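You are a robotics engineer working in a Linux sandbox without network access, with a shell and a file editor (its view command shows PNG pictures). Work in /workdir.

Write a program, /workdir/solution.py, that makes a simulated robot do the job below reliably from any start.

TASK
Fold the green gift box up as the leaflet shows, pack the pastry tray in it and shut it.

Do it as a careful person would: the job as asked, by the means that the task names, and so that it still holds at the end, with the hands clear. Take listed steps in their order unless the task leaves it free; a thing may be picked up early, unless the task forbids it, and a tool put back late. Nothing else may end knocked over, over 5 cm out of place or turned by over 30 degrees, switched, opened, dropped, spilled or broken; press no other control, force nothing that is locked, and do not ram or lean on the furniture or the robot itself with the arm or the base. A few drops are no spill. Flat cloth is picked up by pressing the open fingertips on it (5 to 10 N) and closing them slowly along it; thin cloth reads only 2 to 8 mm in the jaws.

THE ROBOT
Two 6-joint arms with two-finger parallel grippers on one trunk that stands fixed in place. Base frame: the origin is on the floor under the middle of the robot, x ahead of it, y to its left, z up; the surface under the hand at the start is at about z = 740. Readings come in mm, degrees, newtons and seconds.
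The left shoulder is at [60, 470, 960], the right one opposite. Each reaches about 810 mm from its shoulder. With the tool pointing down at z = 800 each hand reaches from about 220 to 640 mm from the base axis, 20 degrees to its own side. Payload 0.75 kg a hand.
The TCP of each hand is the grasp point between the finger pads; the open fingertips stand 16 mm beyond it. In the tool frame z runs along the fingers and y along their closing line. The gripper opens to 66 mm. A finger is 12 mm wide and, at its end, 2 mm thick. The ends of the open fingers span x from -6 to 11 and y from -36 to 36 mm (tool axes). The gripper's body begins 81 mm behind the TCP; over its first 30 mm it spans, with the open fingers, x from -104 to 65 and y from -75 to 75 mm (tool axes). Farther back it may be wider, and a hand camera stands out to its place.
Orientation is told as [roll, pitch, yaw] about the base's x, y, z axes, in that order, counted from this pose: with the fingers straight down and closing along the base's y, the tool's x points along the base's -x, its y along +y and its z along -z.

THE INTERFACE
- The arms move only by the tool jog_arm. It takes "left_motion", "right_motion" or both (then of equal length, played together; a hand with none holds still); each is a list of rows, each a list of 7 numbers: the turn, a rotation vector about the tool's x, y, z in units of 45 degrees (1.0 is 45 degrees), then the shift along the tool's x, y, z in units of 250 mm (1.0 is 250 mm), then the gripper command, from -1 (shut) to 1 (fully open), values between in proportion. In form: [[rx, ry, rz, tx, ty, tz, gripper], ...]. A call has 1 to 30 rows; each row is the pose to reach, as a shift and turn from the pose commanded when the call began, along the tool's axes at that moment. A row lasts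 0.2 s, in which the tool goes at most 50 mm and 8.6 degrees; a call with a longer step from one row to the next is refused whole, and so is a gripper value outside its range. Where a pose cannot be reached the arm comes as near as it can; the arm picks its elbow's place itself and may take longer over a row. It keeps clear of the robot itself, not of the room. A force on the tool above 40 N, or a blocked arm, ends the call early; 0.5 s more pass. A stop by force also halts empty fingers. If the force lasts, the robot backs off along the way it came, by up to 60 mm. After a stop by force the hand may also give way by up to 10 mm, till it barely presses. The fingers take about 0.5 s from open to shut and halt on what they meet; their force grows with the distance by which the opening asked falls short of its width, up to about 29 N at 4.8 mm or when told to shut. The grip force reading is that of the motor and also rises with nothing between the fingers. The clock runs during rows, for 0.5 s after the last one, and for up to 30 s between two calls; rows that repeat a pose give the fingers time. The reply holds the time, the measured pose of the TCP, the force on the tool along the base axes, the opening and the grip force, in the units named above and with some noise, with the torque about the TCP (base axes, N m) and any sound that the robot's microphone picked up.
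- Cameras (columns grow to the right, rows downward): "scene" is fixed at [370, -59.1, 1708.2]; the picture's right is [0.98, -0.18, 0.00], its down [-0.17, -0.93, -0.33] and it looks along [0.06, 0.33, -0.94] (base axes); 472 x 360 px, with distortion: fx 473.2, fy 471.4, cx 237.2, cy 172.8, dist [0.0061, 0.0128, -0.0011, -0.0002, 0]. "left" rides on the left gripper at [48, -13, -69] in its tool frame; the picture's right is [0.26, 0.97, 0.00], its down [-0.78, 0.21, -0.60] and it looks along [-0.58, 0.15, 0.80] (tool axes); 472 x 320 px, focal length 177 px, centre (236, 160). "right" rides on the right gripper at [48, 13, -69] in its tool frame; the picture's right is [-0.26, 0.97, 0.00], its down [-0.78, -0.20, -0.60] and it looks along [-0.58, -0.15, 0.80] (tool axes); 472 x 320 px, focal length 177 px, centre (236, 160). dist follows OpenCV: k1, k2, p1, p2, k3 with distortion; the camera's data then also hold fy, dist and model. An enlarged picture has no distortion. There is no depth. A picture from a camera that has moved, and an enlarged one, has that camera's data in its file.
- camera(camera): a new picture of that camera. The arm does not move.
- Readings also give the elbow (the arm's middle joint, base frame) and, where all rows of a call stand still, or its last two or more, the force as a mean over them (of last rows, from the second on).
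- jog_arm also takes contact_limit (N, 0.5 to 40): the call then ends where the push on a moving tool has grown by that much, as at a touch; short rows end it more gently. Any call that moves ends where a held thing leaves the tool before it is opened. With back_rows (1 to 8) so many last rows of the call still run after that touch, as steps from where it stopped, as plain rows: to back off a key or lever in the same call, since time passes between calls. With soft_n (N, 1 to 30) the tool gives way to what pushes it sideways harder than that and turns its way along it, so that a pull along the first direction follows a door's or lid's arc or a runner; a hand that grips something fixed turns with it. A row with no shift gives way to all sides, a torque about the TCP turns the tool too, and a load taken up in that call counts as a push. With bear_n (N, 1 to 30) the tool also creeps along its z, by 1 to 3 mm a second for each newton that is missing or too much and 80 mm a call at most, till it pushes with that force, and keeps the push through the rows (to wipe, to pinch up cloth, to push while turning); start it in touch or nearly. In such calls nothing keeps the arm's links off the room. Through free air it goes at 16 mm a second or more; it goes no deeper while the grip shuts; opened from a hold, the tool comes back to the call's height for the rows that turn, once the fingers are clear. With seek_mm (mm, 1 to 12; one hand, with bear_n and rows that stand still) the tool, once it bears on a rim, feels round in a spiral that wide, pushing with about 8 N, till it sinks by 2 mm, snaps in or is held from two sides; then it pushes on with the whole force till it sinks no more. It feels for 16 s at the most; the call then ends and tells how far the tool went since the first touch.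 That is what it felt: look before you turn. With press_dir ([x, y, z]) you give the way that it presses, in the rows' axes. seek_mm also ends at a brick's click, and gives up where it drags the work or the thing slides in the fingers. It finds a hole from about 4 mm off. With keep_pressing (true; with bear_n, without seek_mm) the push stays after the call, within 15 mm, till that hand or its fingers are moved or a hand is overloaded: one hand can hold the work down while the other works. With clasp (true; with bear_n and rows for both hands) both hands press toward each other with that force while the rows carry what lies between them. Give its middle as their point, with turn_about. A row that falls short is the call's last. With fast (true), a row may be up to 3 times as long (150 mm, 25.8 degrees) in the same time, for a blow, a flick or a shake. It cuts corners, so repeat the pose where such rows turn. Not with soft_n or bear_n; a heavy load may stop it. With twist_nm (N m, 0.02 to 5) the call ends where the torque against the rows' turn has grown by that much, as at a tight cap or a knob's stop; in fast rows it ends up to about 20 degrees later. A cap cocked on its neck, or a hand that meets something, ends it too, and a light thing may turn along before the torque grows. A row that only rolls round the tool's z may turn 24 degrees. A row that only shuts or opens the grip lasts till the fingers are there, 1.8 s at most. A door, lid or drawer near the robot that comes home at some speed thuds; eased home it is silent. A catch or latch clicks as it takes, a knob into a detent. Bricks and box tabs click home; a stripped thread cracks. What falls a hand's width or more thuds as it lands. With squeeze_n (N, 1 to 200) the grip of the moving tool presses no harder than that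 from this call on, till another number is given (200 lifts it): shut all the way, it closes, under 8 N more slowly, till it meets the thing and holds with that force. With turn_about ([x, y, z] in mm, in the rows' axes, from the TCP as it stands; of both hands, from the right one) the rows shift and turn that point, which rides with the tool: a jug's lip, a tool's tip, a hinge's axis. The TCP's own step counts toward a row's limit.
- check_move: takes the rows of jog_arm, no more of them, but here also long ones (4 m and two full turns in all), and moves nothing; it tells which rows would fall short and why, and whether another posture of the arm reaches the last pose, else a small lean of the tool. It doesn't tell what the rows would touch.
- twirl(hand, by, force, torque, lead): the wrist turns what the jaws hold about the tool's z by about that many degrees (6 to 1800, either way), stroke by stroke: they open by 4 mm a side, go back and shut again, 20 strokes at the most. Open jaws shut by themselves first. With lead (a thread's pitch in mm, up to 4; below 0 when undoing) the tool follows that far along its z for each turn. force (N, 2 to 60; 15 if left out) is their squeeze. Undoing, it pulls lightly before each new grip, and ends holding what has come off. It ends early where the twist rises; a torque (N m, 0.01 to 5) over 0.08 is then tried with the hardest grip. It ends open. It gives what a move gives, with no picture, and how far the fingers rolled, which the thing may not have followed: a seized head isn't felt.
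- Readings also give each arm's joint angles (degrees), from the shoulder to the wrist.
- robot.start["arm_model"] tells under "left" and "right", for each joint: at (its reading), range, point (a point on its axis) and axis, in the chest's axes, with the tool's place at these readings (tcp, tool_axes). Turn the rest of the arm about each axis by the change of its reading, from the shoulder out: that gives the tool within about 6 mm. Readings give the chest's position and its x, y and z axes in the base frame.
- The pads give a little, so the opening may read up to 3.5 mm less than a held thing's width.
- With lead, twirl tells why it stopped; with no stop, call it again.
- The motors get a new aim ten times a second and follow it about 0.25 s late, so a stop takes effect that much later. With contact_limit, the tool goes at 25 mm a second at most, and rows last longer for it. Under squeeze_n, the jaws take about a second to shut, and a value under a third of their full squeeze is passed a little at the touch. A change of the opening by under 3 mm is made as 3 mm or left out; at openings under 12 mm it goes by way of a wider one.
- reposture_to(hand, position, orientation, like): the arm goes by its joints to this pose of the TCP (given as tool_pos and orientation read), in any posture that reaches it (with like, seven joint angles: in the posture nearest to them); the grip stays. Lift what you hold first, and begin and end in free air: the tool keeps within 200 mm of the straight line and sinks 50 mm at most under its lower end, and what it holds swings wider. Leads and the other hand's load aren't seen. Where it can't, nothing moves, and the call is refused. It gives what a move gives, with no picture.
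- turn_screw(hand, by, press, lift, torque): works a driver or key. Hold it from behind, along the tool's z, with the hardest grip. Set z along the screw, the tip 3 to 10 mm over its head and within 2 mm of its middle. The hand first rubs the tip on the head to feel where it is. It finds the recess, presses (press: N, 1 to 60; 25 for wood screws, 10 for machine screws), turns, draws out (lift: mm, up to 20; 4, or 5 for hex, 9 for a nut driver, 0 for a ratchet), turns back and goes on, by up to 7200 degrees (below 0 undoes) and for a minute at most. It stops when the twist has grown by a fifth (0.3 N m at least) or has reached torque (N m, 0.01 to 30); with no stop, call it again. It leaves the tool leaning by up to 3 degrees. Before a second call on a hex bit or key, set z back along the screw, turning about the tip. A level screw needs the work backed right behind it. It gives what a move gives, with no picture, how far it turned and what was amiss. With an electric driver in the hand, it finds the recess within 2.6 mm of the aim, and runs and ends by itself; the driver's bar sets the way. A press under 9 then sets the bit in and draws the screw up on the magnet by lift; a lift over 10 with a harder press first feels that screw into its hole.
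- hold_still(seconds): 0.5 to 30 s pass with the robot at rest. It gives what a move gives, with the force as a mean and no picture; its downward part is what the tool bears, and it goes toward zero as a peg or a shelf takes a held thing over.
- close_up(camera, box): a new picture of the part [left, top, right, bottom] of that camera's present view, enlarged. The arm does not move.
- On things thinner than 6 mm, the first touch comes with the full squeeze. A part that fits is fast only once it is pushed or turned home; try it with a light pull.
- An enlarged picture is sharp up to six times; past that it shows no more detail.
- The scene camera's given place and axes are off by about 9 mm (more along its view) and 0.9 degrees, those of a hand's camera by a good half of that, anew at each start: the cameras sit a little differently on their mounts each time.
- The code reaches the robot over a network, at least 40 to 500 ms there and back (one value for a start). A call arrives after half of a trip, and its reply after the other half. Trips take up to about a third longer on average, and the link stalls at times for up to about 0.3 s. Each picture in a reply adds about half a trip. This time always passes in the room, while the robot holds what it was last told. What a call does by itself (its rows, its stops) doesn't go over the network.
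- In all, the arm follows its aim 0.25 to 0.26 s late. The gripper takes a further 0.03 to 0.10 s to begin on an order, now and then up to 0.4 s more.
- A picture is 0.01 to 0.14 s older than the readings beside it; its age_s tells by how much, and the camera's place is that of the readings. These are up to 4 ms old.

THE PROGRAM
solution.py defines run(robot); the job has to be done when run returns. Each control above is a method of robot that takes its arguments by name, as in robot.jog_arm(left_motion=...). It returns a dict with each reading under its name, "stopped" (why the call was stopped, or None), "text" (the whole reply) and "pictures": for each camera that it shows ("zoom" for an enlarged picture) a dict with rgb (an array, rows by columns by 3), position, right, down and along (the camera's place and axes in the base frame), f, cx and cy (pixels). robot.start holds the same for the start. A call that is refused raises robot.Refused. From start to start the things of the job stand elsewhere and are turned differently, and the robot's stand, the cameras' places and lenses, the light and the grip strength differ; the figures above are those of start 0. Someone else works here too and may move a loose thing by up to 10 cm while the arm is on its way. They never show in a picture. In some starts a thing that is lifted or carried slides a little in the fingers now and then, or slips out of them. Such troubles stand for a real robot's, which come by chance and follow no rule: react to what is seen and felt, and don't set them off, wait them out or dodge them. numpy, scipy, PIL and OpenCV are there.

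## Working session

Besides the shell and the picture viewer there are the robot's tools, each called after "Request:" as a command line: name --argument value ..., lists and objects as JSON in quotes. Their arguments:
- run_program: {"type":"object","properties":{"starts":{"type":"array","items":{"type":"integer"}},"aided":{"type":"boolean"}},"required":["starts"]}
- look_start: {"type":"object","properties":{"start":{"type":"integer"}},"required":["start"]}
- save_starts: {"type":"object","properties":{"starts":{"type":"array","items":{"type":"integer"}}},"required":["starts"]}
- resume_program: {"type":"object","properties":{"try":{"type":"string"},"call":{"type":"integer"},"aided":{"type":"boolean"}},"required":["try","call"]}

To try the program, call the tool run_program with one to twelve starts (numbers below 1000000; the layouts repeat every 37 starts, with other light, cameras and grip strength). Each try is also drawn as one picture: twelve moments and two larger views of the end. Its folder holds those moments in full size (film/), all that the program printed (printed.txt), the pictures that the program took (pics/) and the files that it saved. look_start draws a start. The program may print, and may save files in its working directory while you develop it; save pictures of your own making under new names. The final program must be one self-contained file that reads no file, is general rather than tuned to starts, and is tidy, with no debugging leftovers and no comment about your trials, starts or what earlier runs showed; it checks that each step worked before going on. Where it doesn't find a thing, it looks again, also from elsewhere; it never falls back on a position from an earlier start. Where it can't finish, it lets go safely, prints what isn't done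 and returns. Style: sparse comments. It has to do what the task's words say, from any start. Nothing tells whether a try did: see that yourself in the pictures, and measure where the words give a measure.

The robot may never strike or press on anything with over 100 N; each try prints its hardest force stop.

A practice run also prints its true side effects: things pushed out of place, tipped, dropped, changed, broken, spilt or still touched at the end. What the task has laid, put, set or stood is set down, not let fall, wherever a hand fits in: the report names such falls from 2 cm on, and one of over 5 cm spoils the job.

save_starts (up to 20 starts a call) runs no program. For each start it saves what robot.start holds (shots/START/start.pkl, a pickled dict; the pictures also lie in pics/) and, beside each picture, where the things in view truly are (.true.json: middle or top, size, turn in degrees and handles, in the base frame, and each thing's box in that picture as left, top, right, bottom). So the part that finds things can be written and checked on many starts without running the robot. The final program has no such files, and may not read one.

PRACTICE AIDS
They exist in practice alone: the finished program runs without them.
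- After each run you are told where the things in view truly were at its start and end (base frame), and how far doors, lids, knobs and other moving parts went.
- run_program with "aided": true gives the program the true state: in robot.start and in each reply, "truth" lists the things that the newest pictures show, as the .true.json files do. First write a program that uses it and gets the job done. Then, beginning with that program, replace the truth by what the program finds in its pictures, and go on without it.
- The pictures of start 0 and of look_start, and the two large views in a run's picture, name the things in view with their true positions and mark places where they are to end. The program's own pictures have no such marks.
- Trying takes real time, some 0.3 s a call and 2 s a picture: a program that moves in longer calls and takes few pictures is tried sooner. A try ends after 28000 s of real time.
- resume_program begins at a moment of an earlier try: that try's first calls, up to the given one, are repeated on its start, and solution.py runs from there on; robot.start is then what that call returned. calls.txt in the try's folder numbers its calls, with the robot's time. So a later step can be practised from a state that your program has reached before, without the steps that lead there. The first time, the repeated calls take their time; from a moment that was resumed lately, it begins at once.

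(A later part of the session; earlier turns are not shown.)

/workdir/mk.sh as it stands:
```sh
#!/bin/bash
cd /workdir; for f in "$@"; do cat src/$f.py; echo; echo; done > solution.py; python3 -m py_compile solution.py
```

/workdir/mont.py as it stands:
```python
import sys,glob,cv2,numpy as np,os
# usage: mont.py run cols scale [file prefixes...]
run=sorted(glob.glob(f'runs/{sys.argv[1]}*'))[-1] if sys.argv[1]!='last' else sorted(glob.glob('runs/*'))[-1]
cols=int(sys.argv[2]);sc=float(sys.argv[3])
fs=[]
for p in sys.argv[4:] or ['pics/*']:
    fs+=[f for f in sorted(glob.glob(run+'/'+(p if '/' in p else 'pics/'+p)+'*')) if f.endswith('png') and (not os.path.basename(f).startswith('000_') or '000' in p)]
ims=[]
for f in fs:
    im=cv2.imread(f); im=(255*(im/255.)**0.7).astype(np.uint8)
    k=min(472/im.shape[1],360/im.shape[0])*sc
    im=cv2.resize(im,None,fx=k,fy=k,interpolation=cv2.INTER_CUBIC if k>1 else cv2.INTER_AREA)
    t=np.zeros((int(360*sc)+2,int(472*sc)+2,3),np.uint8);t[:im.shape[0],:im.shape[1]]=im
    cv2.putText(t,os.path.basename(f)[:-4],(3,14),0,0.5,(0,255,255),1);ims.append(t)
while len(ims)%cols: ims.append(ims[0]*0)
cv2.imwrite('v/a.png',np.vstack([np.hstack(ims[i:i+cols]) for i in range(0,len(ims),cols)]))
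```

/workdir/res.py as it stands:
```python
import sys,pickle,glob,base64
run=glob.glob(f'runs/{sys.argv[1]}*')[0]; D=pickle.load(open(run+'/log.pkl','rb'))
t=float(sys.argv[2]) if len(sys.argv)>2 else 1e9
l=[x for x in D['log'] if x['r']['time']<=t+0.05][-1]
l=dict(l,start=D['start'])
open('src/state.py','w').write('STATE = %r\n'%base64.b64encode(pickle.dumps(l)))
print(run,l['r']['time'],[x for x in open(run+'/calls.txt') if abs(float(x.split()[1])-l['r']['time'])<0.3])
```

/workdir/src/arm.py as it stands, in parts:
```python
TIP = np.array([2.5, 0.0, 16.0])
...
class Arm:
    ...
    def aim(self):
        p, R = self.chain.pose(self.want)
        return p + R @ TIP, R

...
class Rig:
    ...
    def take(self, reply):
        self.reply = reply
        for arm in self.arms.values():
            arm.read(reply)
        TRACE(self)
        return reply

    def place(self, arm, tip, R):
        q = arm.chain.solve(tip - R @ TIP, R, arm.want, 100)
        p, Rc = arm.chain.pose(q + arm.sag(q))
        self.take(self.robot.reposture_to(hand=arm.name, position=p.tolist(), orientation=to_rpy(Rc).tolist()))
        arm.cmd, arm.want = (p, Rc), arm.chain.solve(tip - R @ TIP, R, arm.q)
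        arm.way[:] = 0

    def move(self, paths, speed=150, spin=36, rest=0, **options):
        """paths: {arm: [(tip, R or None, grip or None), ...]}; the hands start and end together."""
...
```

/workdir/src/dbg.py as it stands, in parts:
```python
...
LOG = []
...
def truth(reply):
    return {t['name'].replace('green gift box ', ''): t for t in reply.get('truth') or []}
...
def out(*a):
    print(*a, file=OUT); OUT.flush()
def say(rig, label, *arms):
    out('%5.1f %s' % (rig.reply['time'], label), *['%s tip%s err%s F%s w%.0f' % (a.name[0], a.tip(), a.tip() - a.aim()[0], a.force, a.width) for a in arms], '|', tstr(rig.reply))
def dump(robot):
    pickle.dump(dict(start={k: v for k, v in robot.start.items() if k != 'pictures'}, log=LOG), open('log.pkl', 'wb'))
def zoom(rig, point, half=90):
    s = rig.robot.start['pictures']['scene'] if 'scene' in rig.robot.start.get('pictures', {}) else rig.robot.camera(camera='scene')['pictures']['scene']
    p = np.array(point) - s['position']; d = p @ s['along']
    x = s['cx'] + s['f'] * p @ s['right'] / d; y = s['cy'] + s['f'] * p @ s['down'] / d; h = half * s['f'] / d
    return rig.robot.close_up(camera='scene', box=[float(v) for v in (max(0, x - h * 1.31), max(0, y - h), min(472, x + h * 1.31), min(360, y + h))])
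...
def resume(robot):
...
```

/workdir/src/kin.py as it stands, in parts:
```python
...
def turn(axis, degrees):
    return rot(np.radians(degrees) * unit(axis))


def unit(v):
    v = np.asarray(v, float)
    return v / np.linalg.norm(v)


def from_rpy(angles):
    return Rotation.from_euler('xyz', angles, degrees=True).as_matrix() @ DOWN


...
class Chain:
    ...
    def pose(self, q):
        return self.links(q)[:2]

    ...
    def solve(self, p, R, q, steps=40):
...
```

Request:
resume_program --try "runs/009_start1" --call 15 --aided true

```text
start 1: the program ran to its end; ended at 77 s after 20 calls; force stops 0; side effects: gift box is still touched; gift box front is still touched; picture: runs/010_start1/film.png
truly, at the start (base frame, mm): green gift box middle [421.0, 142.0, 741.0], turned -90.0 degrees; pastry tray middle [415.0, -128.0, 754.0], turned 23.0 degrees; green gift box inside top [425.0, 142.0, 743.0], turned -90.0 degrees; green gift box right inner wall middle [421.0, -34.0, 741.0], turned to -0.0 degrees (shut 90.0, open 0.0); green gift box right wall top middle [421.0, -4.0, 741.0], turned to -0.0 degrees (shut 90.0, open 0.0); green gift box right front ear middle [343.0, 35.0, 741.0], turned to -0.0 degrees (shut 90.0, open 0.0); green gift box right outer wall middle [421.0, 26.0, 741.0], turned to -0.0 degrees (shut 90.0, open 0.0); green gift box left wall top middle [420.0, 289.0, 741.0], turned to -0.0 degrees (shut 90.0, open 0.0); green gift box left outer wall middle [420.0, 258.0, 741.0], turned to -0.0 degrees (shut 90.0, open 0.0); green gift box left inner wall middle [420.0, 319.0, 741.0], turned to -0.0 degrees (shut 90.0, open 0.0); green gift box left front ear middle [343.0, 249.0, 741.0], turned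 to -0.0 degrees (shut 90.0, open 0.0); green gift box right back ear middle [499.0, 35.0, 741.0], turned to 0.0 degrees (shut 90.0, open 0.0); green gift box left back ear middle [498.0, 250.0, 741.0], turned to 0.0 degrees (shut 90.0, open 0.0); green gift box front wall middle [342.0, 142.0, 741.0], turned to 0.0 degrees (shut 90.0, open 0.0); green gift box back wall middle [500.0, 143.0, 741.0], turned to -0.0 degrees (shut 90.0, open 0.0); green gift box left lid wing middle [577.0, 240.0, 741.0], turned to 0.0 degrees (shut 90.0, open 0.0)
truly, at the end (base frame, mm): green gift box middle [430.0, 161.0, 741.0], turned -90.0 degrees; pastry tray middle [415.0, -128.0, 754.0], turned 23.0 degrees; green gift box inside top [434.0, 161.0, 743.0], turned -90.0 degrees; green gift box left front ear middle [353.0, 268.0, 745.0], turned to 8.8 degrees (shut 90.0, open 0.0); green gift box front wall middle [351.0, 161.0, 741.0], turned to 0.0 degrees (shut 90.0, open 0.0); green gift box right front ear middle [351.0, 54.0, 742.0], turned to 0.0 degrees (shut 90.0, open 0.0); green gift box left outer wall middle [430.0, 277.0, 742.0], turned to 0.0 degrees (shut 90.0, open 0.0); green gift box right outer wall middle [429.0, 45.0, 741.0], turned to 0.0 degrees (shut 90.0, open 0.0); green gift box left wall top middle [430.0, 308.0, 742.0], turned to -0.0 degrees (shut 90.0, open 0.0); green gift box left inner wall middle [430.0, 338.0, 742.0], turned to -0.0 degrees (shut 90.0, open 0.0); green gift box right wall top middle [429.0, 14.0, 742.0], turned to -0.0 degrees (shut 90.0, open 0.0); green gift box back wall middle [509.0, 160.0, 742.0], turned to -0.0 degrees (shut 90.0, open 0.0); green gift box right inner wall middle [429.0, -16.0, 742.0], turned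 to -0.0 degrees (shut 90.0, open 0.0); green gift box right back ear middle [507.0, 53.0, 742.0], turned to 0.0 degrees (shut 90.0, open 0.0); green gift box left back ear middle [508.0, 268.0, 742.0], turned to 0.1 degrees (shut 90.0, open 0.0); green gift box lid middle [586.0, 160.0, 742.0], turned to -0.0 degrees (shut 90.0, open 0.0)
truly, parts that move: green gift box right inner wall turns from 90 (shut) to 0 (open) degrees: -0 at the start, -0 to -0 on the way, -0 at the end; green gift box right wall top turns from 90 (shut) to 0 (open) degrees: -0 at the start, -0 to -0 on the way, -0 at the end; green gift box right front ear turns from 90 (shut) to 0 (open) degrees: -0 at the start, -0 to -0 on the way, 0 at the end; green gift box right outer wall turns from 90 (shut) to 0 (open) degrees: -0 at the start, -0 to -0 on the way, 0 at the end; green gift box left wall top turns from 90 (shut) to 0 (open) degrees: -0 at the start, -0 to -0 on the way, -0 at the end; green gift box left outer wall turns from 90 (shut) to 0 (open) degrees: -0 at the start, -0 to -0 on the way, 0 at the end; green gift box left inner wall turns from 90 (shut) to 0 (open) degrees: -0 at the start, -0 to -0 on the way, -0 at the end; green gift box left front ear turns from 90 (shut) to 0 (open) degrees: -0 at the start, -0 to 25.4 on the way, 8.8 at the end
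```

```bash
cd /workdir; cat $(ls -d runs/* | tail -1)/log.txt; python3 mont.py last 3 1 '*zoom' '*left'
```

```text
 20.6 a25 l tip[343.3 259.6 760.2] err[ 0.3  8.  -3.1] F[-0.9  4.5 -6.1] w60 | box 429,159,741 y0 t0 LFe=18
 21.8 a35 l tip[343.5 257.  765.9] err[ 0.5 10.3 -2. ] F[-2.6  8.4 -3.3] w61 | box 429,159,741 y0 t0 LFe=25
 22.9 a50 l tip[343.7 237.9 773.8] err[ 0.7 -1.1  0.6] F[ 0.3  1.7 -3.9] w60 | box 430,159,741 y0 t0 LFe=8
 24.1 a70 l tip[344.  227.6 779.1] err[ 1.  -0.5  1.8] F[-4.5  2.6 -1.2] w60 | box 430,159,741 y0 t0 LFe=8
 25.4 a90 l tip[344.9 218.  780.3] err[1.9 0.8 1.1] F[-5.   4.3  2. ] w60 | box 430,159,741 y0 t0 LFe=8
 26.9 top90 l tip[343.5 216.3 781.1] err[ 0.5 -0.9  1.9] F[-4.7  5.1  1.9] w60 | box 430,159,741 y0 t0 LFe=8
 28.5 rel l tip[342.3 249.  758.4] err[-0.7  1.8  0.2] F[ 1.3 -1.8  3.3] w60 | box 430,159,741 y0 t0 LFe=8
 32.1 wait | box 430,160,741 y0 t0 LFe=8
 33.9 top110 l tip[343.  207.1 776.7] err[ 0.   0.9 -0.6] F[-5.3  5.   1.4] w60 | box 430,160,741 y0 t0 LFe=8
 35.9 rel l tip[342.8 247.5 757. ] err[-0.2  0.3 -1.2] F[ 0.5 -2.1  3.7] w60 | box 430,160,741 y0 t0 LFe=8
 39.5 wait | box 430,160,741 y0 t0 LFe=8
 41.7 top135 l tip[345.1 193.8 770.8] err[ 2.1 -0.8  1. ] F[-3.8  6.   2.7] w60 | box 430,160,741 y0 t0 LFe=8
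 43.9 rel l tip[340.9 247.2 761.6] err[-2.1  1.   0.8] F[-1.2 -0.6  3.2] w60 | box 430,160,741 y0 t0 LFe=8
 47.5 wait | box 430,160,741 y0 t0 LFe=8
 50.0 top160 l tip[345.5 186.9 758.7] err[ 2.5 -0.2  0.6] F[-4.3  5.3  2.7] w60 | box 430,160,741 y0 t0 LFe=8
 52.5 rel l tip[343.5 249.9 757.5] err[ 0.5  2.6 -0.6] F[ 0.6 -0.7  3.2] w60 | box 430,160,741 y0 t0 LFe=8
 56.1 wait | box 430,160,741 y0 t0 LFe=8
 76.7 wait | box 430,161,741 y0 t0 LFe=8
```

```bash
cd /workdir; cat > src/e3.py <<'E'
def run(robot):
    g = resume(robot); L, Rr = g.left, g.right
    try:
        c = np.array([351, 247.5, 741.])
        RL = from_rpy([-12, 0, 0])
        def fin(a, r): return c + [-8, r * np.cos(np.radians(a)), r * np.sin(np.radians(a))] - RL[:, 1] * 30
        g.move({L: [(fin(a, r),) for a, r in [(25, 38), (35, 36), (50, 34)]]}, speed=30, rest=1); say(g, 'slip', L)
        g.move({L: [(fin(a, r),) for a, r in [(25, 52), (1, 51)]]}, speed=30, rest=1); say(g, 'back', L)
        g.move({L: [(fin(a, r),) for a, r in [(3, 42), (10, 35), (30, 30)]]}, speed=20, rest=1); say(g, 'under', L)
        for top in [60, 90, 110, 135, 160]:
            g.move({L: [(fin(a, 30),) for a in range(40, top + 1, 5)]}, speed=50, rest=1); say(g, 'top%d' % top, L)
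            g.move({L: [(fin(a, 30),) for a in range(top, 19, -10)]}, speed=50, rest=1); say(g, 'rel', L)
        g.take(robot.hold_still(seconds=10)); say(g, 'wait')
        robot.camera(camera='left')
    finally:
        dump(robot)
E
./mk.sh kin arm dbg state e3
```

```text
(no output)
```

Request:
resume_program --try "runs/009_start1" --call 15 --aided true

```text
start 1: the program ran to its end; ended at 55 s after 15 calls; force stops 0; side effects: gift box is still touched; gift box front is still touched; picture: runs/011_start1/film.png
truly, at the start (base frame, mm): green gift box middle [421.0, 142.0, 741.0], turned -90.0 degrees; pastry tray middle [415.0, -128.0, 754.0], turned 23.0 degrees; green gift box inside top [425.0, 142.0, 743.0], turned -90.0 degrees; green gift box right inner wall middle [421.0, -34.0, 741.0], turned to -0.0 degrees (shut 90.0, open 0.0); green gift box right wall top middle [421.0, -4.0, 741.0], turned to -0.0 degrees (shut 90.0, open 0.0); green gift box right front ear middle [343.0, 35.0, 741.0], turned to -0.0 degrees (shut 90.0, open 0.0); green gift box right outer wall middle [421.0, 26.0, 741.0], turned to -0.0 degrees (shut 90.0, open 0.0); green gift box left wall top middle [420.0, 289.0, 741.0], turned to -0.0 degrees (shut 90.0, open 0.0); green gift box left outer wall middle [420.0, 258.0, 741.0], turned to -0.0 degrees (shut 90.0, open 0.0); green gift box left inner wall middle [420.0, 319.0, 741.0], turned to -0.0 degrees (shut 90.0, open 0.0); green gift box left front ear middle [343.0, 249.0, 741.0], turned to -0.0 degrees (shut 90.0, open 0.0); green gift box right back ear middle [499.0, 35.0, 741.0], turned to 0.0 degrees (shut 90.0, open 0.0); green gift box left back ear middle [498.0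, 250.0, 741.0], turned to 0.0 degrees (shut 90.0, open 0.0); green gift box front wall middle [342.0, 142.0, 741.0], turned to 0.0 degrees (shut 90.0, open 0.0); green gift box back wall middle [500.0, 143.0, 741.0], turned to -0.0 degrees (shut 90.0, open 0.0); green gift box left lid wing middle [577.0, 240.0, 741.0], turned to 0.0 degrees (shut 90.0, open 0.0)
truly, at the end (base frame, mm): green gift box middle [430.0, 160.0, 741.0], turned -90.0 degrees; pastry tray middle [415.0, -128.0, 754.0], turned 23.0 degrees; green gift box inside top [434.0, 160.0, 743.0], turned -90.0 degrees; green gift box left front ear middle [353.0, 249.0, 764.0], turned to 79.7 degrees (shut 90.0, open 0.0); green gift box front wall middle [351.0, 160.0, 741.0], turned to 0.0 degrees (shut 90.0, open 0.0); green gift box right front ear middle [352.0, 53.0, 742.0], turned to 0.0 degrees (shut 90.0, open 0.0); green gift box left outer wall middle [431.0, 276.0, 742.0], turned to 0.0 degrees (shut 90.0, open 0.0); green gift box right outer wall middle [430.0, 44.0, 742.0], turned to 0.0 degrees (shut 90.0, open 0.0); green gift box left wall top middle [431.0, 307.0, 742.0], turned to -0.0 degrees (shut 90.0, open 0.0); green gift box left inner wall middle [431.0, 337.0, 742.0], turned to -0.0 degrees (shut 90.0, open 0.0); green gift box right wall top middle [429.0, 13.0, 742.0], turned to -0.0 degrees (shut 90.0, open 0.0); green gift box back wall middle [509.0, 159.0, 742.0], turned to -0.0 degrees (shut 90.0, open 0.0); green gift box right inner wall middle [429.0, -17.0, 742.0], turned to -0.0 degrees (shut 90.0, open 0.0); green gift box right back ear middle [507.0, 52.0, 742.0], turned to 0.0 degrees (shut 90.0, open 0.0); green gift box left back ear middle [508.0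, 267.0, 742.0], turned to 0.1 degrees (shut 90.0, open 0.0); green gift box lid middle [587.0, 159.0, 742.0], turned to -0.0 degrees (shut 90.0, open 0.0)
truly, parts that move: green gift box right inner wall turns from 90 (shut) to 0 (open) degrees: -0 at the start, -0 to -0 on the way, -0 at the end; green gift box right wall top turns from 90 (shut) to 0 (open) degrees: -0 at the start, -0 to -0 on the way, -0 at the end; green gift box right front ear turns from 90 (shut) to 0 (open) degrees: -0 at the start, -0 to -0 on the way, 0 at the end; green gift box right outer wall turns from 90 (shut) to 0 (open) degrees: -0 at the start, -0 to -0 on the way, 0 at the end; green gift box left wall top turns from 90 (shut) to 0 (open) degrees: -0 at the start, -0 to -0 on the way, -0 at the end; green gift box left outer wall turns from 90 (shut) to 0 (open) degrees: -0 at the start, -0 to -0 on the way, 0 at the end; green gift box left inner wall turns from 90 (shut) to 0 (open) degrees: -0 at the start, -0 to -0 on the way, -0 at the end; green gift box left front ear turns from 90 (shut) to 0 (open) degrees: -0 at the start, -0 to 155.6 on the way, 79.7 at the end
```

```bash
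cd /workdir; cat $(ls -d runs/* | tail -1)/log.txt; python3 mont.py last 3 1 '*zoom' '*left'
```

```text
 21.1 slip l tip[344.4 253.8 770.5] err[ 1.4 13.8 -2.8] F[-4.4 11.3 -1.5] w61 | box 430,158,741 y0 t0 LFe=32
 23.5 back l tip[341.7 269.5 748.2] err[-1.3  0.3  0. ] F[ 0.8 -1.8  3.9] w60 | box 430,159,741 y0 t0 LFe=11
 25.9 under l tip[345.4 257.4 758.2] err[ 2.4 13.3 -4. ] F[-2.2 11.7 -3.3] w61 | box 430,158,741 y0 t0 LFe=21
 27.1 top60 l tip[344.4 234.8 773.5] err[1.4 1.7 0.3] F[-0.3  3.  -3.8] w60 | box 430,158,741 y0 t0 LFe=60
 28.6 rel l tip[342.6 248.  757.5] err[-0.4  1.7  0. ] F[ 0.6 -1.   3. ] w60 | box 430,158,741 y0 t0 LFe=36
 30.2 top90 l tip[343.3 219.8 778.5] err[0.3 1.6 1.3] F[-5.4  6.4  1.8] w60 | box 430,159,741 y0 t0 LFe=83
 31.8 rel l tip[342.5 248.  758.4] err[-0.5  1.6  0.9] F[ 1.6 -1.9  4.4] w60 | box 430,159,741 y0 t0 LFe=40
 33.6 top110 l tip[344.4 210.  774.7] err[ 1.4  2.1 -0.7] F[-4.5  4.9  3.4] w60 | box 430,159,741 y0 t0 LFe=102
 35.4 rel l tip[344.1 245.6 756.5] err[ 1.1 -0.8 -1. ] F[ 1.1 -0.8  3.1] w60 | box 430,159,741 y0 t0 LFe=50
 37.6 top135 l tip[345.6 196.3 769.9] err[ 2.6 -0.7  1.5] F[-4.5  4.8  3.4] w60 | box 430,159,741 y0 t0 LFe=130
 39.6 rel l tip[341.1 245.9 760.2] err[-1.9  0.6  0.2] F[ 0.9 -2.2  3.8] w60 | box 430,159,741 y0 t0 LFe=65
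 42.0 top160 l tip[346.4 189.5 759.3] err[ 3.4 -0.5  1.8] F[-4.2  4.5  3.6] w60 | box 430,159,741 y0 t0 LFe=155
 44.5 rel l tip[343.2 247.6 757.2] err[ 0.2  1.2 -0.2] F[ 0.1 -1.4  3.6] w60 | box 430,159,741 y0 t0 LFe=79
 55.0 wait | box 430,160,741 y0 t0 LFe=79
```

```bash
cd /workdir
cat > an3.py <<'E'
import sys,json,cv2; sys.path.insert(0,'src')
from kin import *
p='runs/004_start1/pics/'
outs=[]
for f,pos,ori,plane in [('035_zoom',[450.5,102.5,933.0],[4.9,-68.6,-4.2],'yz'),('044_zoom',[448.4,98.9,943.7],[-89.0,0.7,-0.2],'xz')]:
    c=json.load(open(p+f+'.json'));im=cv2.imread(p+f+'.png');R=from_rpy(ori)
    a,z=np.meshgrid(np.arange(-125,125,0.33),np.arange(-160,40,0.33))
    P=np.stack([a*0,a,z],-1) if plane=='yz' else np.stack([a,a*0,z],-1)
    W=P@R.T+pos-c['position']
    x=c['cx']+c['f']*(W@c['right'])/(W@c['along']);y=c['cy']+c['f']*(W@c['down'])/(W@c['along'])
    o=cv2.remap(im,x.astype('f4'),y.astype('f4'),cv2.INTER_CUBIC);o=(255*(o/255.)**0.5).astype(np.uint8)
    print(R.T@unit(np.array(pos)-c['position']))
    for k in range(-120,121,20):
        X=int((k+125)/0.33);cv2.line(o,(X,0),(X,8),(0,0,255));cv2.putText(o,str(k),(X-10,20),0,0.35,(0,0,255))
        for m in range(-160,40,20): cv2.circle(o,(X,int((m+160)/0.33)),1,(0,0,255),-1)
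    for m in range(-140,40,20): cv2.putText(o,str(m),(0,int((m+160)/0.33)+4),0,0.35,(0,0,255))
    outs.append(o)
cv2.imwrite('v/a.png',np.hstack(outs))
E
python3 an3.py; python3 - <<'E'
import os
for gl in ['osmesa','egl']:
    r=os.system(f"MUJOCO_GL={gl} python3 -c \"import mujoco; m=mujoco.MjModel.from_xml_string('<mujoco/>'); r=mujoco.Renderer(m,64,64); print('{gl} ok')\" 2>&1 | tail -1")
E
```

```text
[ 0.74585142 -0.00976483  0.66604077]
[-0.36179692  0.93224948 -0.00372791]
AttributeError: 'NoneType' object has no attribute 'glGetError'
AttributeError: 'NoneType' object has no attribute 'eglQueryString'
```

View /workdir/v/a.png

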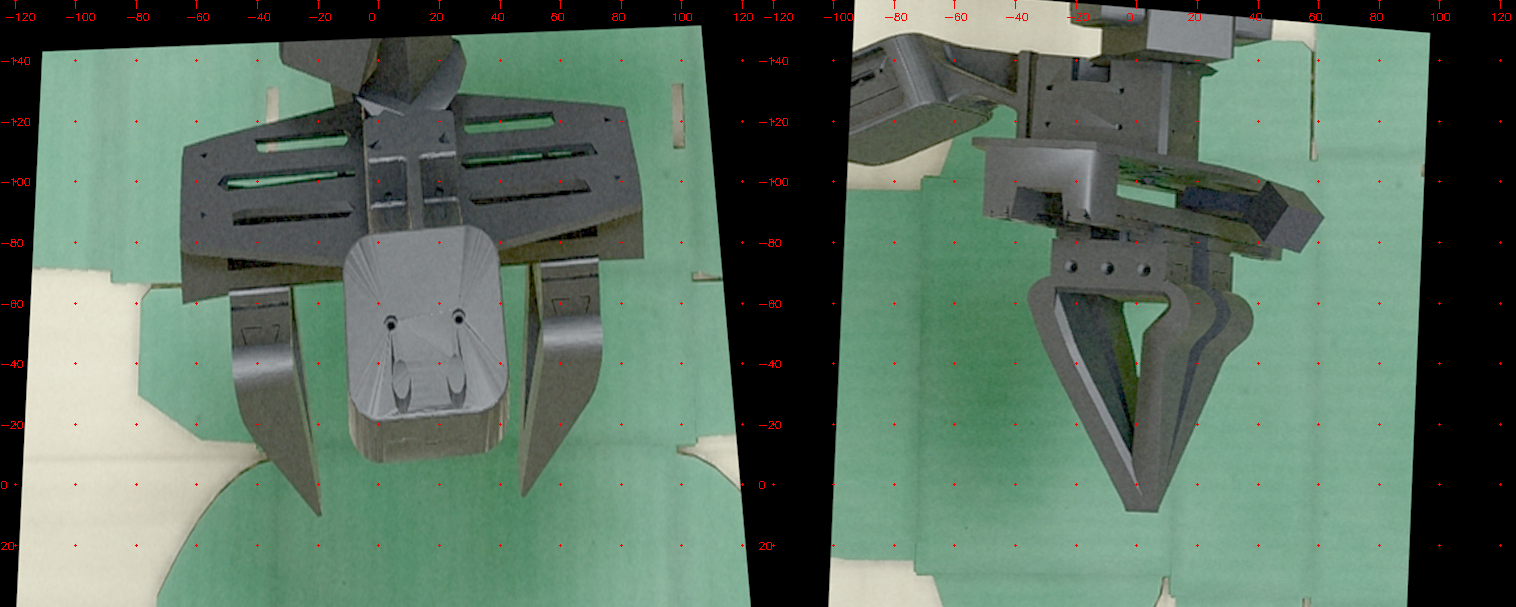

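```bash
cd /workdir; python3 res.py 011; cat > src/e3.py <<'E'
def run(robot):
    g = resume(robot); L, Rr = g.left, g.right
    try:
        c = np.array([351, 247.5, 741.])
        RL = from_rpy([-12, 0, 0])
        def fin(a, r): return c + [-8, r * np.cos(np.radians(a)), r * np.sin(np.radians(a))] - RL[:, 1] * 30
        g.move({L: [(fin(a, r),) for a, r in [(40, 58), (70, 58), (120, 58), (125, 34)]]}, speed=80, rest=1); say(g, 'inside', L)
        for low in [50, 10]:
            g.move({L: [(fin(a, 34),) for a in range(120, low - 1, -10)]}, speed=60, rest=1); say(g, 'low%d' % low, L)
            g.move({L: [(fin(a, 34),) for a in range(low, 121, 10)]}, speed=60, rest=1); say(g, 'rel', L)
        g.move({L: [(fin(a, r),) for a, r in [(110, 58), (70, 58), (30, 58), (8, 55), (10, 34)]]}, speed=80, rest=1); say(g, 'outside', L)
        for top in [90, 172, 185]:
            g.move({L: [(fin(a, 32),) for a in range(20, top + 1, 5)]}, speed=70, rest=1); say(g, 'top%d' % top, L)
            g.move({L: [(fin(a, 32),) for a in range(top, 19, -10)]}, speed=70, rest=1); say(g, 'rel', L)
        # side chain
        b = np.array(truth(g.reply)['green gift box']['centre']); b[2] = 740
        def f2(u, v, z): return b + [u - 6, v + 2.5, z] - RL[:, 1] * 30
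        g.move({L: [(f2(-70, 150, 70),), (f2(-30, 212, 40),), (f2(-30, 212, 10),)]}, rest=1)
        g.move({L: [(f2(-30, 212, -3),)]}, speed=30, rest=1); say(g, 'stand', L, Rr)
        g.move({Rr: [(Rr.aim()[0] + [0, 16, 0],)]}, speed=20, rest=1); say(g, 'push', L, Rr)
        robot.camera(camera='left')
        for z in [0, 4, 8, 14, 20, 28, 36]:
            g.move({L: [(f2(-30, 208 - z * 0.6, z),)]}, speed=15, rest=1); say(g, 'up%d' % z, L)
        robot.camera(camera='left')
        g.move({L: [(f2(-30, 220, 36),)]}, speed=30, rest=1); say(g, 'off', L)
        robot.camera(camera='left')
    finally:
        dump(robot)
E
./mk.sh kin arm dbg state e3
```

```text
runs/011_start1 55.0 ['29 55.0 s hold_still\n', '30 55.1 s camera\n']
```

Request:
resume_program --try "runs/011_start1" --call 29 --aided true

```text
start 1: the program ran to its end; ended at 97 s after 26 calls; force stops 0; side effects: gift box is still touched; picture: runs/012_start1/film.png
truly, at the start (base frame, mm): green gift box middle [421.0, 142.0, 741.0], turned -90.0 degrees; pastry tray middle [415.0, -128.0, 754.0], turned 23.0 degrees; green gift box inside top [425.0, 142.0, 743.0], turned -90.0 degrees; green gift box right inner wall middle [421.0, -34.0, 741.0], turned to -0.0 degrees (shut 90.0, open 0.0); green gift box right wall top middle [421.0, -4.0, 741.0], turned to -0.0 degrees (shut 90.0, open 0.0); green gift box right front ear middle [343.0, 35.0, 741.0], turned to -0.0 degrees (shut 90.0, open 0.0); green gift box right outer wall middle [421.0, 26.0, 741.0], turned to -0.0 degrees (shut 90.0, open 0.0); green gift box left wall top middle [420.0, 289.0, 741.0], turned to -0.0 degrees (shut 90.0, open 0.0); green gift box left outer wall middle [420.0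, 258.0, 741.0], turned to -0.0 degrees (shut 90.0, open 0.0); green gift box left inner wall middle [420.0, 319.0, 741.0], turned to -0.0 degrees (shut 90.0, open 0.0); green gift box left front ear middle [343.0, 249.0, 741.0], turned to -0.0 degrees (shut 90.0, open 0.0); green gift box right back ear middle [499.0, 35.0, 741.0], turned to 0.0 degrees (shut 90.0, open 0.0); green gift box left back ear middle [498.0, 250.0, 741.0], turned to 0.0 degrees (shut 90.0, open 0.0); green gift box front wall middle [342.0, 142.0, 741.0], turned to 0.0 degrees (shut 90.0, open 0.0); green gift box back wall middle [500.0, 143.0, 741.0], turned to -0.0 degrees (shut 90.0, open 0.0); green gift box left lid wing middle [577.0, 240.0, 741.0], turned to 0.0 degrees (shut 90.0, open 0.0)
truly, at the end (base frame, mm): green gift box middle [432.0, 170.0, 741.0], turned -91.0 degrees; pastry tray middle [415.0, -128.0, 754.0], turned 23.0 degrees; green gift box inside top [436.0, 170.0, 743.0], turned -91.0 degrees; green gift box front wall middle [353.0, 172.0, 742.0], turned to 0.1 degrees (shut 90.0, open 0.0); green gift box left inner wall middle [436.0, 347.0, 742.0], turned to -0.5 degrees (shut 90.0, open 0.0); green gift box right front ear middle [351.0, 64.0, 742.0], turned to 0.0 degrees (shut 90.0, open 0.0); green gift box left wall top middle [435.0, 317.0, 742.0], turned to -0.6 degrees (shut 90.0, open 0.0); green gift box left outer wall middle [434.0, 286.0, 742.0], turned to 1.0 degrees (shut 90.0, open 0.0); green gift box right outer wall middle [429.0, 54.0, 742.0], turned to 0.0 degrees (shut 90.0, open 0.0); green gift box left front ear middle [356.0, 256.0, 764.0], turned to 91.7 degrees (shut 90.0, open 0.0); green gift box right wall top middle [428.0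, 23.0, 742.0], turned to -0.0 degrees (shut 90.0, open 0.0); green gift box back wall middle [511.0, 168.0, 741.0], turned to -0.0 degrees (shut 90.0, open 0.0); green gift box left back ear middle [512.0, 275.0, 742.0], turned to 0.1 degrees (shut 90.0, open 0.0); green gift box right inner wall middle [427.0, -7.0, 742.0], turned to -0.0 degrees (shut 90.0, open 0.0); green gift box right back ear middle [507.0, 61.0, 742.0], turned to 0.0 degrees (shut 90.0, open 0.0); green gift box lid middle [588.0, 166.0, 742.0], turned to 0.0 degrees (shut 90.0, open 0.0)
truly, parts that move: green gift box right inner wall turns from 90 (shut) to 0 (open) degrees: -0 at the start, -0 to -0 on the way, -0 at the end; green gift box right wall top turns from 90 (shut) to 0 (open) degrees: -0 at the start, -0 to -0 on the way, -0 at the end; green gift box right front ear turns from 90 (shut) to 0 (open) degrees: -0 at the start, -0 to -0 on the way, 0 at the end; green gift box right outer wall turns from 90 (shut) to 0 (open) degrees: -0 at the start, -0 to -0 on the way, 0 at the end; green gift box left wall top turns from 90 (shut) to 0 (open) degrees: -0 at the start, -0.6 to 14.2 on the way, -0.6 at the end; green gift box left outer wall turns from 90 (shut) to 0 (open) degrees: -0 at the start, -0 to 2.8 on the way, 1 at the end; green gift box left inner wall turns from 90 (shut) to 0 (open) degrees: -0 at the start, -0.5 to 14.2 on the way, -0.5 at the end; green gift box left front ear turns from 90 (shut) to 0 (open) degrees: -0 at the start, -0 to 172 on the way, 91.7 at the end
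```

```bash
cd /workdir; cat $(ls -d runs/* | tail -1)/log.txt; python3 mont.py last 3 1 '*zoom' '*left'
```

```text
 57.6 inside l tip[345.7 199.8 775.2] err[2.7 1.1 0.2] F[-0.1 -0.6  2.7] w60 | box 430,160,741 y0 t0 LFe=79
 59.2 low50 l tip[343.  239.7 774.3] err[-0.  -0.3  1. ] F[ 2.  -2.6  1.7] w60 | box 430,160,741 y0 t0 LFe=43
 60.9 rel l tip[344.1 201.2 778.3] err[ 1.1 -0.   1.7] F[-4.2  4.9  2.6] w60 | box 430,160,741 y0 t0 LFe=61
 63.0 low10 l tip[342.  251.4 752.8] err[-1.  -0.2 -0.3] F[ 0.8 -2.   3.8] w60 | box 430,160,741 y0 t0 LFe=5
 65.0 rel l tip[344.8 200.  777.7] err[ 1.8 -1.1  1. ] F[-4.3  4.9  2.1] w60 | box 430,160,741 y0 t0 LFe=34
 67.8 outside l tip[345.1 250.8 755. ] err[ 2.1 -0.9  1.9] F[-5.   4.3  2.3] w60 | box 430,160,741 y0 t0 LFe=34
 69.4 top90 l tip[343.4 219.4 779.9] err[0.4 1.3 0.7] F[-5.3  6.1  1.4] w60 | box 430,160,741 y0 t0 LFe=86
 70.8 rel l tip[341.  247.5 757.4] err[-2.  -0.7 -0.8] F[ 0.5 -0.6  4.2] w60 | box 430,160,741 y0 t0 LFe=52
 73.1 top172 l tip[344.2 185.5 754.2] err[ 1.2 -1.1  1.4] F[-5.2  5.6  4.8] w60 | box 430,160,741 y0 t0 LFe=168
 75.3 rel l tip[342.7 248.5 758. ] err[-0.3  0.7 -1.3] F[ 1.2 -2.2  4. ] w60 | box 430,160,741 y0 t0 LFe=86
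 77.5 top185 l tip[344.6 184.7 752.1] err[ 1.6 -1.6  7.7] F[-9.2 10.  21.2] w61 | box 430,160,741 y0 t0 LFe=172
 79.7 rel l tip[342.4 247.3 760.6] err[-0.6  0.1 -0.1] F[-0.3  0.2  2.6] w60 | box 430,160,741 y0 t0 LFe=91
 83.1 stand l tip[392.5 345.1 746.1] err[-1.5 -0.   2.9] F[-3.8  1.1 15.9] w60 r tip[364.5 130.9 743.9] err[13.6  5.  18.9] F[ 1.4 -2.3  6.7] w56 | box 430,160,741 y0 t0 LFe=91
 84.9 push l tip[392.6 345.2 746. ] err[-1.4  0.1  2.8] F[-3.5  0.4 15.4] w60 r tip[365.5 143.8 743.6] err[14.6  1.9 18.6] F[ -8.2 -17.5  10.1] w56 | box 431,170,741 y-1 t0 LFe=91
 86.3 up0 l tip[394.2 344.8 747. ] err[0.2 3.6 0.8] F[-2.7  4.3 -2. ] w60 | box 431,170,741 y-1 t0 LFe=91
 87.5 up4 l tip[395.  344.7 749.7] err[ 1.   5.9 -0.5] F[-0.9  3.4 -6.9] w60 | box 431,170,741 y-1 t0 Lo=1 LFe=91
 88.7 up8 l tip[395.1 344.6 751.9] err[ 1.1  8.2 -2.3] F[-1.1  5.7 -5.8] w61 | box 431,170,741 y-1 t0 Li=0 Lt=1 Lo=2 LFe=91
 90.1 up14 l tip[395.7 343.7 758.4] err[ 1.7 10.9 -1.8] F[-1.   6.8 -5.7] w61 | box 431,170,741 y-1 t0 Li=3 Lt=3 Lo=2 LFe=91
 91.5 up20 l tip[396.2 342.3 764.6] err[ 2.2 13.2 -1.6] F[-1.5  8.7 -4.3] w61 | box 431,170,741 y-1 t0 Li=6 Lt=6 Lo=2 LFe=91
 93.1 up28 l tip[397.5 337.9 773.2] err[ 3.5 13.6 -1. ] F[-1.7  8.2 -3.8] w61 | box 432,169,741 y-1 t0 Li=14 Lt=14 LFe=91
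 94.8 up36 l tip[395.4 319.7 782.3] err[1.4 0.1 0.1] F[-1.4  0.3 -5.3] w60 | box 432,170,741 y-1 t0 Lt=0 Lo=1 LFe=91
 96.9 off l tip[391.5 353.4 781.6] err[-2.5  0.2 -0.7] F[ 2.  -1.7 -4.4] w60 | box 432,170,741 y-1 t0 Lt=0 Lo=1 LFe=91
```

View /workdir/v/a.png

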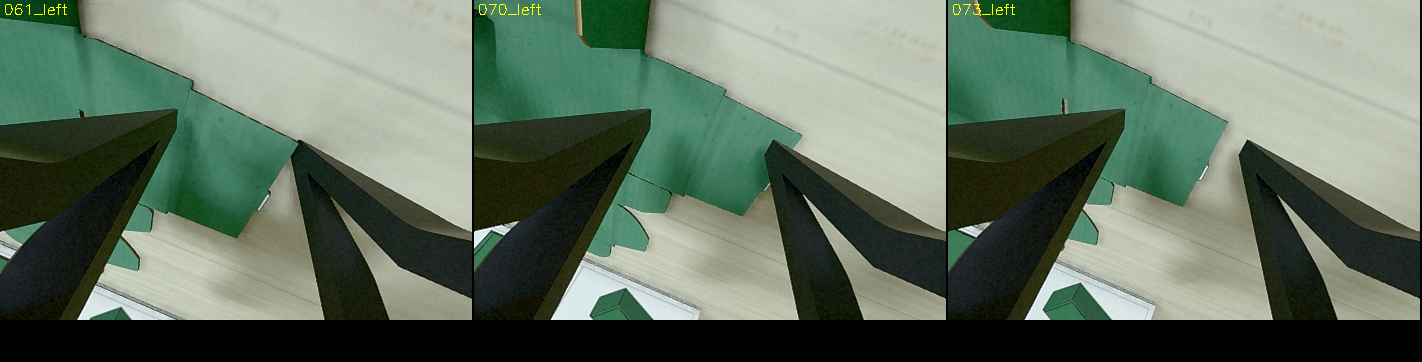

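```bash
cd /workdir
cat > src/e4.py <<'E'
def run(robot):
    g = Rig(robot); L, Rr = g.left, g.right
    rng = np.random.default_rng(1)
    pics = []
    try:
        T = truth(robot.start); c = np.array(T['green gift box']['centre'])
        park = {L: ([230, 560, 950], from_rpy([0, 0, 0])), Rr: ([230, -560, 950], from_rpy([0, 0, 0]))}
        for a in (L, Rr): g.place(a, np.array(park[a][0], float), park[a][1])
        def keep(r, name):
            p = dict(r['pictures']['zoom' if name == 'zoom' else name]); p['name'] = name; p['n'] = len(LOG) - 1; pics.append(p)
        keep(robot.camera(camera='scene'), 'scene')
        keep(zoom(g, c + [70, 0, 0], 230), 'zoom')
        for d in [(-50, 110), (-50, -110), (70, 110), (70, -110), (190, 60), (190, -60), (-50, 0)]:
            keep(zoom(g, c + [*d, 0], 85), 'zoom')
        keep(zoom(g, T['pastry tray']['centre'], 85), 'zoom')
        for a, s in ((L, 1), (Rr, -1)):
            n = 0
            while n < 16:
                tip = c + [rng.uniform(-60, 150), s * rng.uniform(-60, 180), rng.uniform(50, 130)]
                az = rng.uniform(0, 2 * np.pi); lean = rng.uniform(0, 45)
                R = turn([np.cos(az), np.sin(az), 0], lean) @ from_rpy([0, 0, -s * rng.uniform(-30, 120)])
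                q = a.chain.solve(tip - R @ TIP, R, np.radians([40, 20, 100, 0, 60, 0]), 100)
                p, Rq = a.chain.pose(q)
                if np.linalg.norm(p + Rq @ TIP - tip) > 0.1 or not (20 < np.degrees(q[4]) < 115) or abs(q[3]) > 1.6 or np.degrees(q[2]) < 30 or np.degrees(q[1]) > 65: continue
                cam = p + R @ [48, -13 * s, -69]; look = R @ [-0.58, 0.15 * s, 0.8]
                if unit(c + [50, 0, 0] - cam) @ look < 0.8 or (tip - R[:, 2] * 120)[0] < 290: continue
                try: g.place(a, tip, R)
                except robot.Refused as e: out('refused', e); continue
                g.move({a: [(tip + [0, 0, -8], None, [66, 66, 40, 20][n % 4])]}, rest=3); say(g, 'n%d' % n, a)
                keep(robot.camera(camera=a.name), a.name)
                if n % 2 == 0: keep(zoom(g, a.tip(), 85), 'zoom')
                n += 1
            g.place(a, np.array(park[a][0], float), park[a][1])
    finally:
        dump(robot); pickle.dump(pics, open('pics.pkl', 'wb'))
E
./mk.sh kin arm dbg e4
```

```text
(no output)
```

Request:
run_program --starts '[3]' --aided true

```text
start 3: the program ran to its end; ended at 111 s after 126 calls; force stops 0; side effects: none; picture: runs/013_start3/film.png
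truly, at the start (base frame, mm): green gift box middle [316.0, 35.0, 741.0], turned -95.0 degrees; pastry tray middle [406.0, -260.0, 754.0], turned -105.0 degrees; green gift box inside top [320.0, 35.0, 743.0], turned -95.0 degrees; green gift box left outer wall middle [326.0, 151.0, 741.0], turned to -0.0 degrees (shut 90.0, open 0.0); green gift box left back ear middle [403.0, 136.0, 741.0], turned to 0.0 degrees (shut 90.0, open 0.0); green gift box left wall top middle [329.0, 182.0, 741.0], turned to -0.0 degrees (shut 90.0, open 0.0); green gift box back wall middle [395.0, 29.0, 741.0], turned to -0.0 degrees (shut 90.0, open 0.0); green gift box left front ear middle [248.0, 149.0, 741.0], turned to -0.0 degrees (shut 90.0, open 0.0); green gift box left inner wall middle [331.0, 212.0, 741.0], turned to -0.0 degrees (shut 90.0, open 0.0); green gift box front wall middle [238.0, 42.0, 741.0], turned to 0.0 degrees (shut 90.0, open 0.0); green gift box left lid wing middle [481.0, 118.0, 741.0], turned to 0.0 degrees (shut 90.0, open 0.0); green gift box lid middle [472.0, 22.0, 741.0], turned to -0.0 degrees (shut 90.0, open 0.0); green gift box right outer wall middle [306.0, -80.0, 741.0], turned to -0.0 degrees (shut 90.0, open 0.0); green gift box right back ear middle [384.0, -78.0, 741.0], turned to 0.0 degrees (shut 90.0, open 0.0); green gift box right front ear middle [230.0, -65.0, 741.0], turned to -0.0 degrees (shut 90.0, open 0.0); green gift box right wall top middle [303.0, -111.0, 741.0], turned to -0.0 degrees (shut 90.0, open 0.0)
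truly, at the end (base frame, mm): green gift box middle [316.0, 35.0, 741.0], turned -95.0 degrees; pastry tray middle [406.0, -260.0, 754.0], turned -105.0 degrees; green gift box inside top [320.0, 35.0, 743.0], turned -95.0 degrees; green gift box left inner wall middle [331.0, 212.0, 741.0], turned to -0.0 degrees (shut 90.0, open 0.0); green gift box left wall top middle [329.0, 182.0, 741.0], turned to -0.0 degrees (shut 90.0, open 0.0)
truly, parts that move: green gift box left outer wall turns from 90 (shut) to 0 (open) degrees: -0 at the start, -0 to -0 on the way, -0 at the end; green gift box left back ear turns from 90 (shut) to 0 (open) degrees: 0 at the start, 0 to 0 on the way, 0 at the end; green gift box left wall top turns from 90 (shut) to 0 (open) degrees: -0 at the start, -0 to -0 on the way, -0 at the end; green gift box back wall turns from 90 (shut) to 0 (open) degrees: -0 at the start, -0 to -0 on the way, -0 at the end; green gift box left front ear turns from 90 (shut) to 0 (open) degrees: -0 at the start, -0 to -0 on the way, -0 at the end; green gift box left inner wall turns from 90 (shut) to 0 (open) degrees: -0 at the start, -0 to -0 on the way, -0 at the end; green gift box front wall turns from 90 (shut) to 0 (open) degrees: 0 at the start, 0 to 0 on the way, 0 at the end; green gift box left lid wing turns from 90 (shut) to 0 (open) degrees: 0 at the start, 0 to 0 on the way, 0 at the end
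```

```bash
cd /workdir; cut -c1-75 $(ls -d runs/* | tail -1)/log.txt | awk 'NR%3==0'; python3 mont.py last 8 0.5 '*left' '*right'
```

```text
 14.9 n2 l tip[364.9   1.7 836.4] err[ 0.5 -1.1  3.6] F[ 0.7 -1.8  3.3] w40
 24.2 n5 l tip[439.  126.7 849.5] err[ 0.8 -0.   1.6] F[ 1.  -0.4  2.6] w66
 32.9 n8 l tip[459.7 159.2 847.1] err[-0.4 -1.7  0.8] F[-0.5 -1.2  3.5] w66
 42.6 n11 l tip[340.2  95.4 786.4] err[ 4.1 -0.5  2.1] F[-1.9  1.6  3.3] w2
 51.9 n14 l tip[437.9 151.2 833.3] err[1.  0.5 2.1] F[0.5 0.4 3.8] w40 | bo
 65.1 n1 r tip[316.1 -36.9 829.8] err[1.9 0.1 2.2] F[0.3 0.8 3.5] w66 | box
 74.6 n4 r tip[298.3  11.3 829.2] err[-0.5  1.1  2.7] F[-0.3  1.8  3.4] w66
 85.5 n7 r tip[342.8  10.3 863.4] err[ 2.6 -0.4  2.5] F[0.1 0.3 2.5] w20 | 
 94.0 n10 r tip[ 375.  -127.   784.8] err[2.7 0.2 1.7] F[ 0.2 -0.1  2.9] w4
102.0 n13 r tip[420.  -64.8 815. ] err[-2.3  2.3 -1.7] F[3.6 2.9 2. ] w66 |
```

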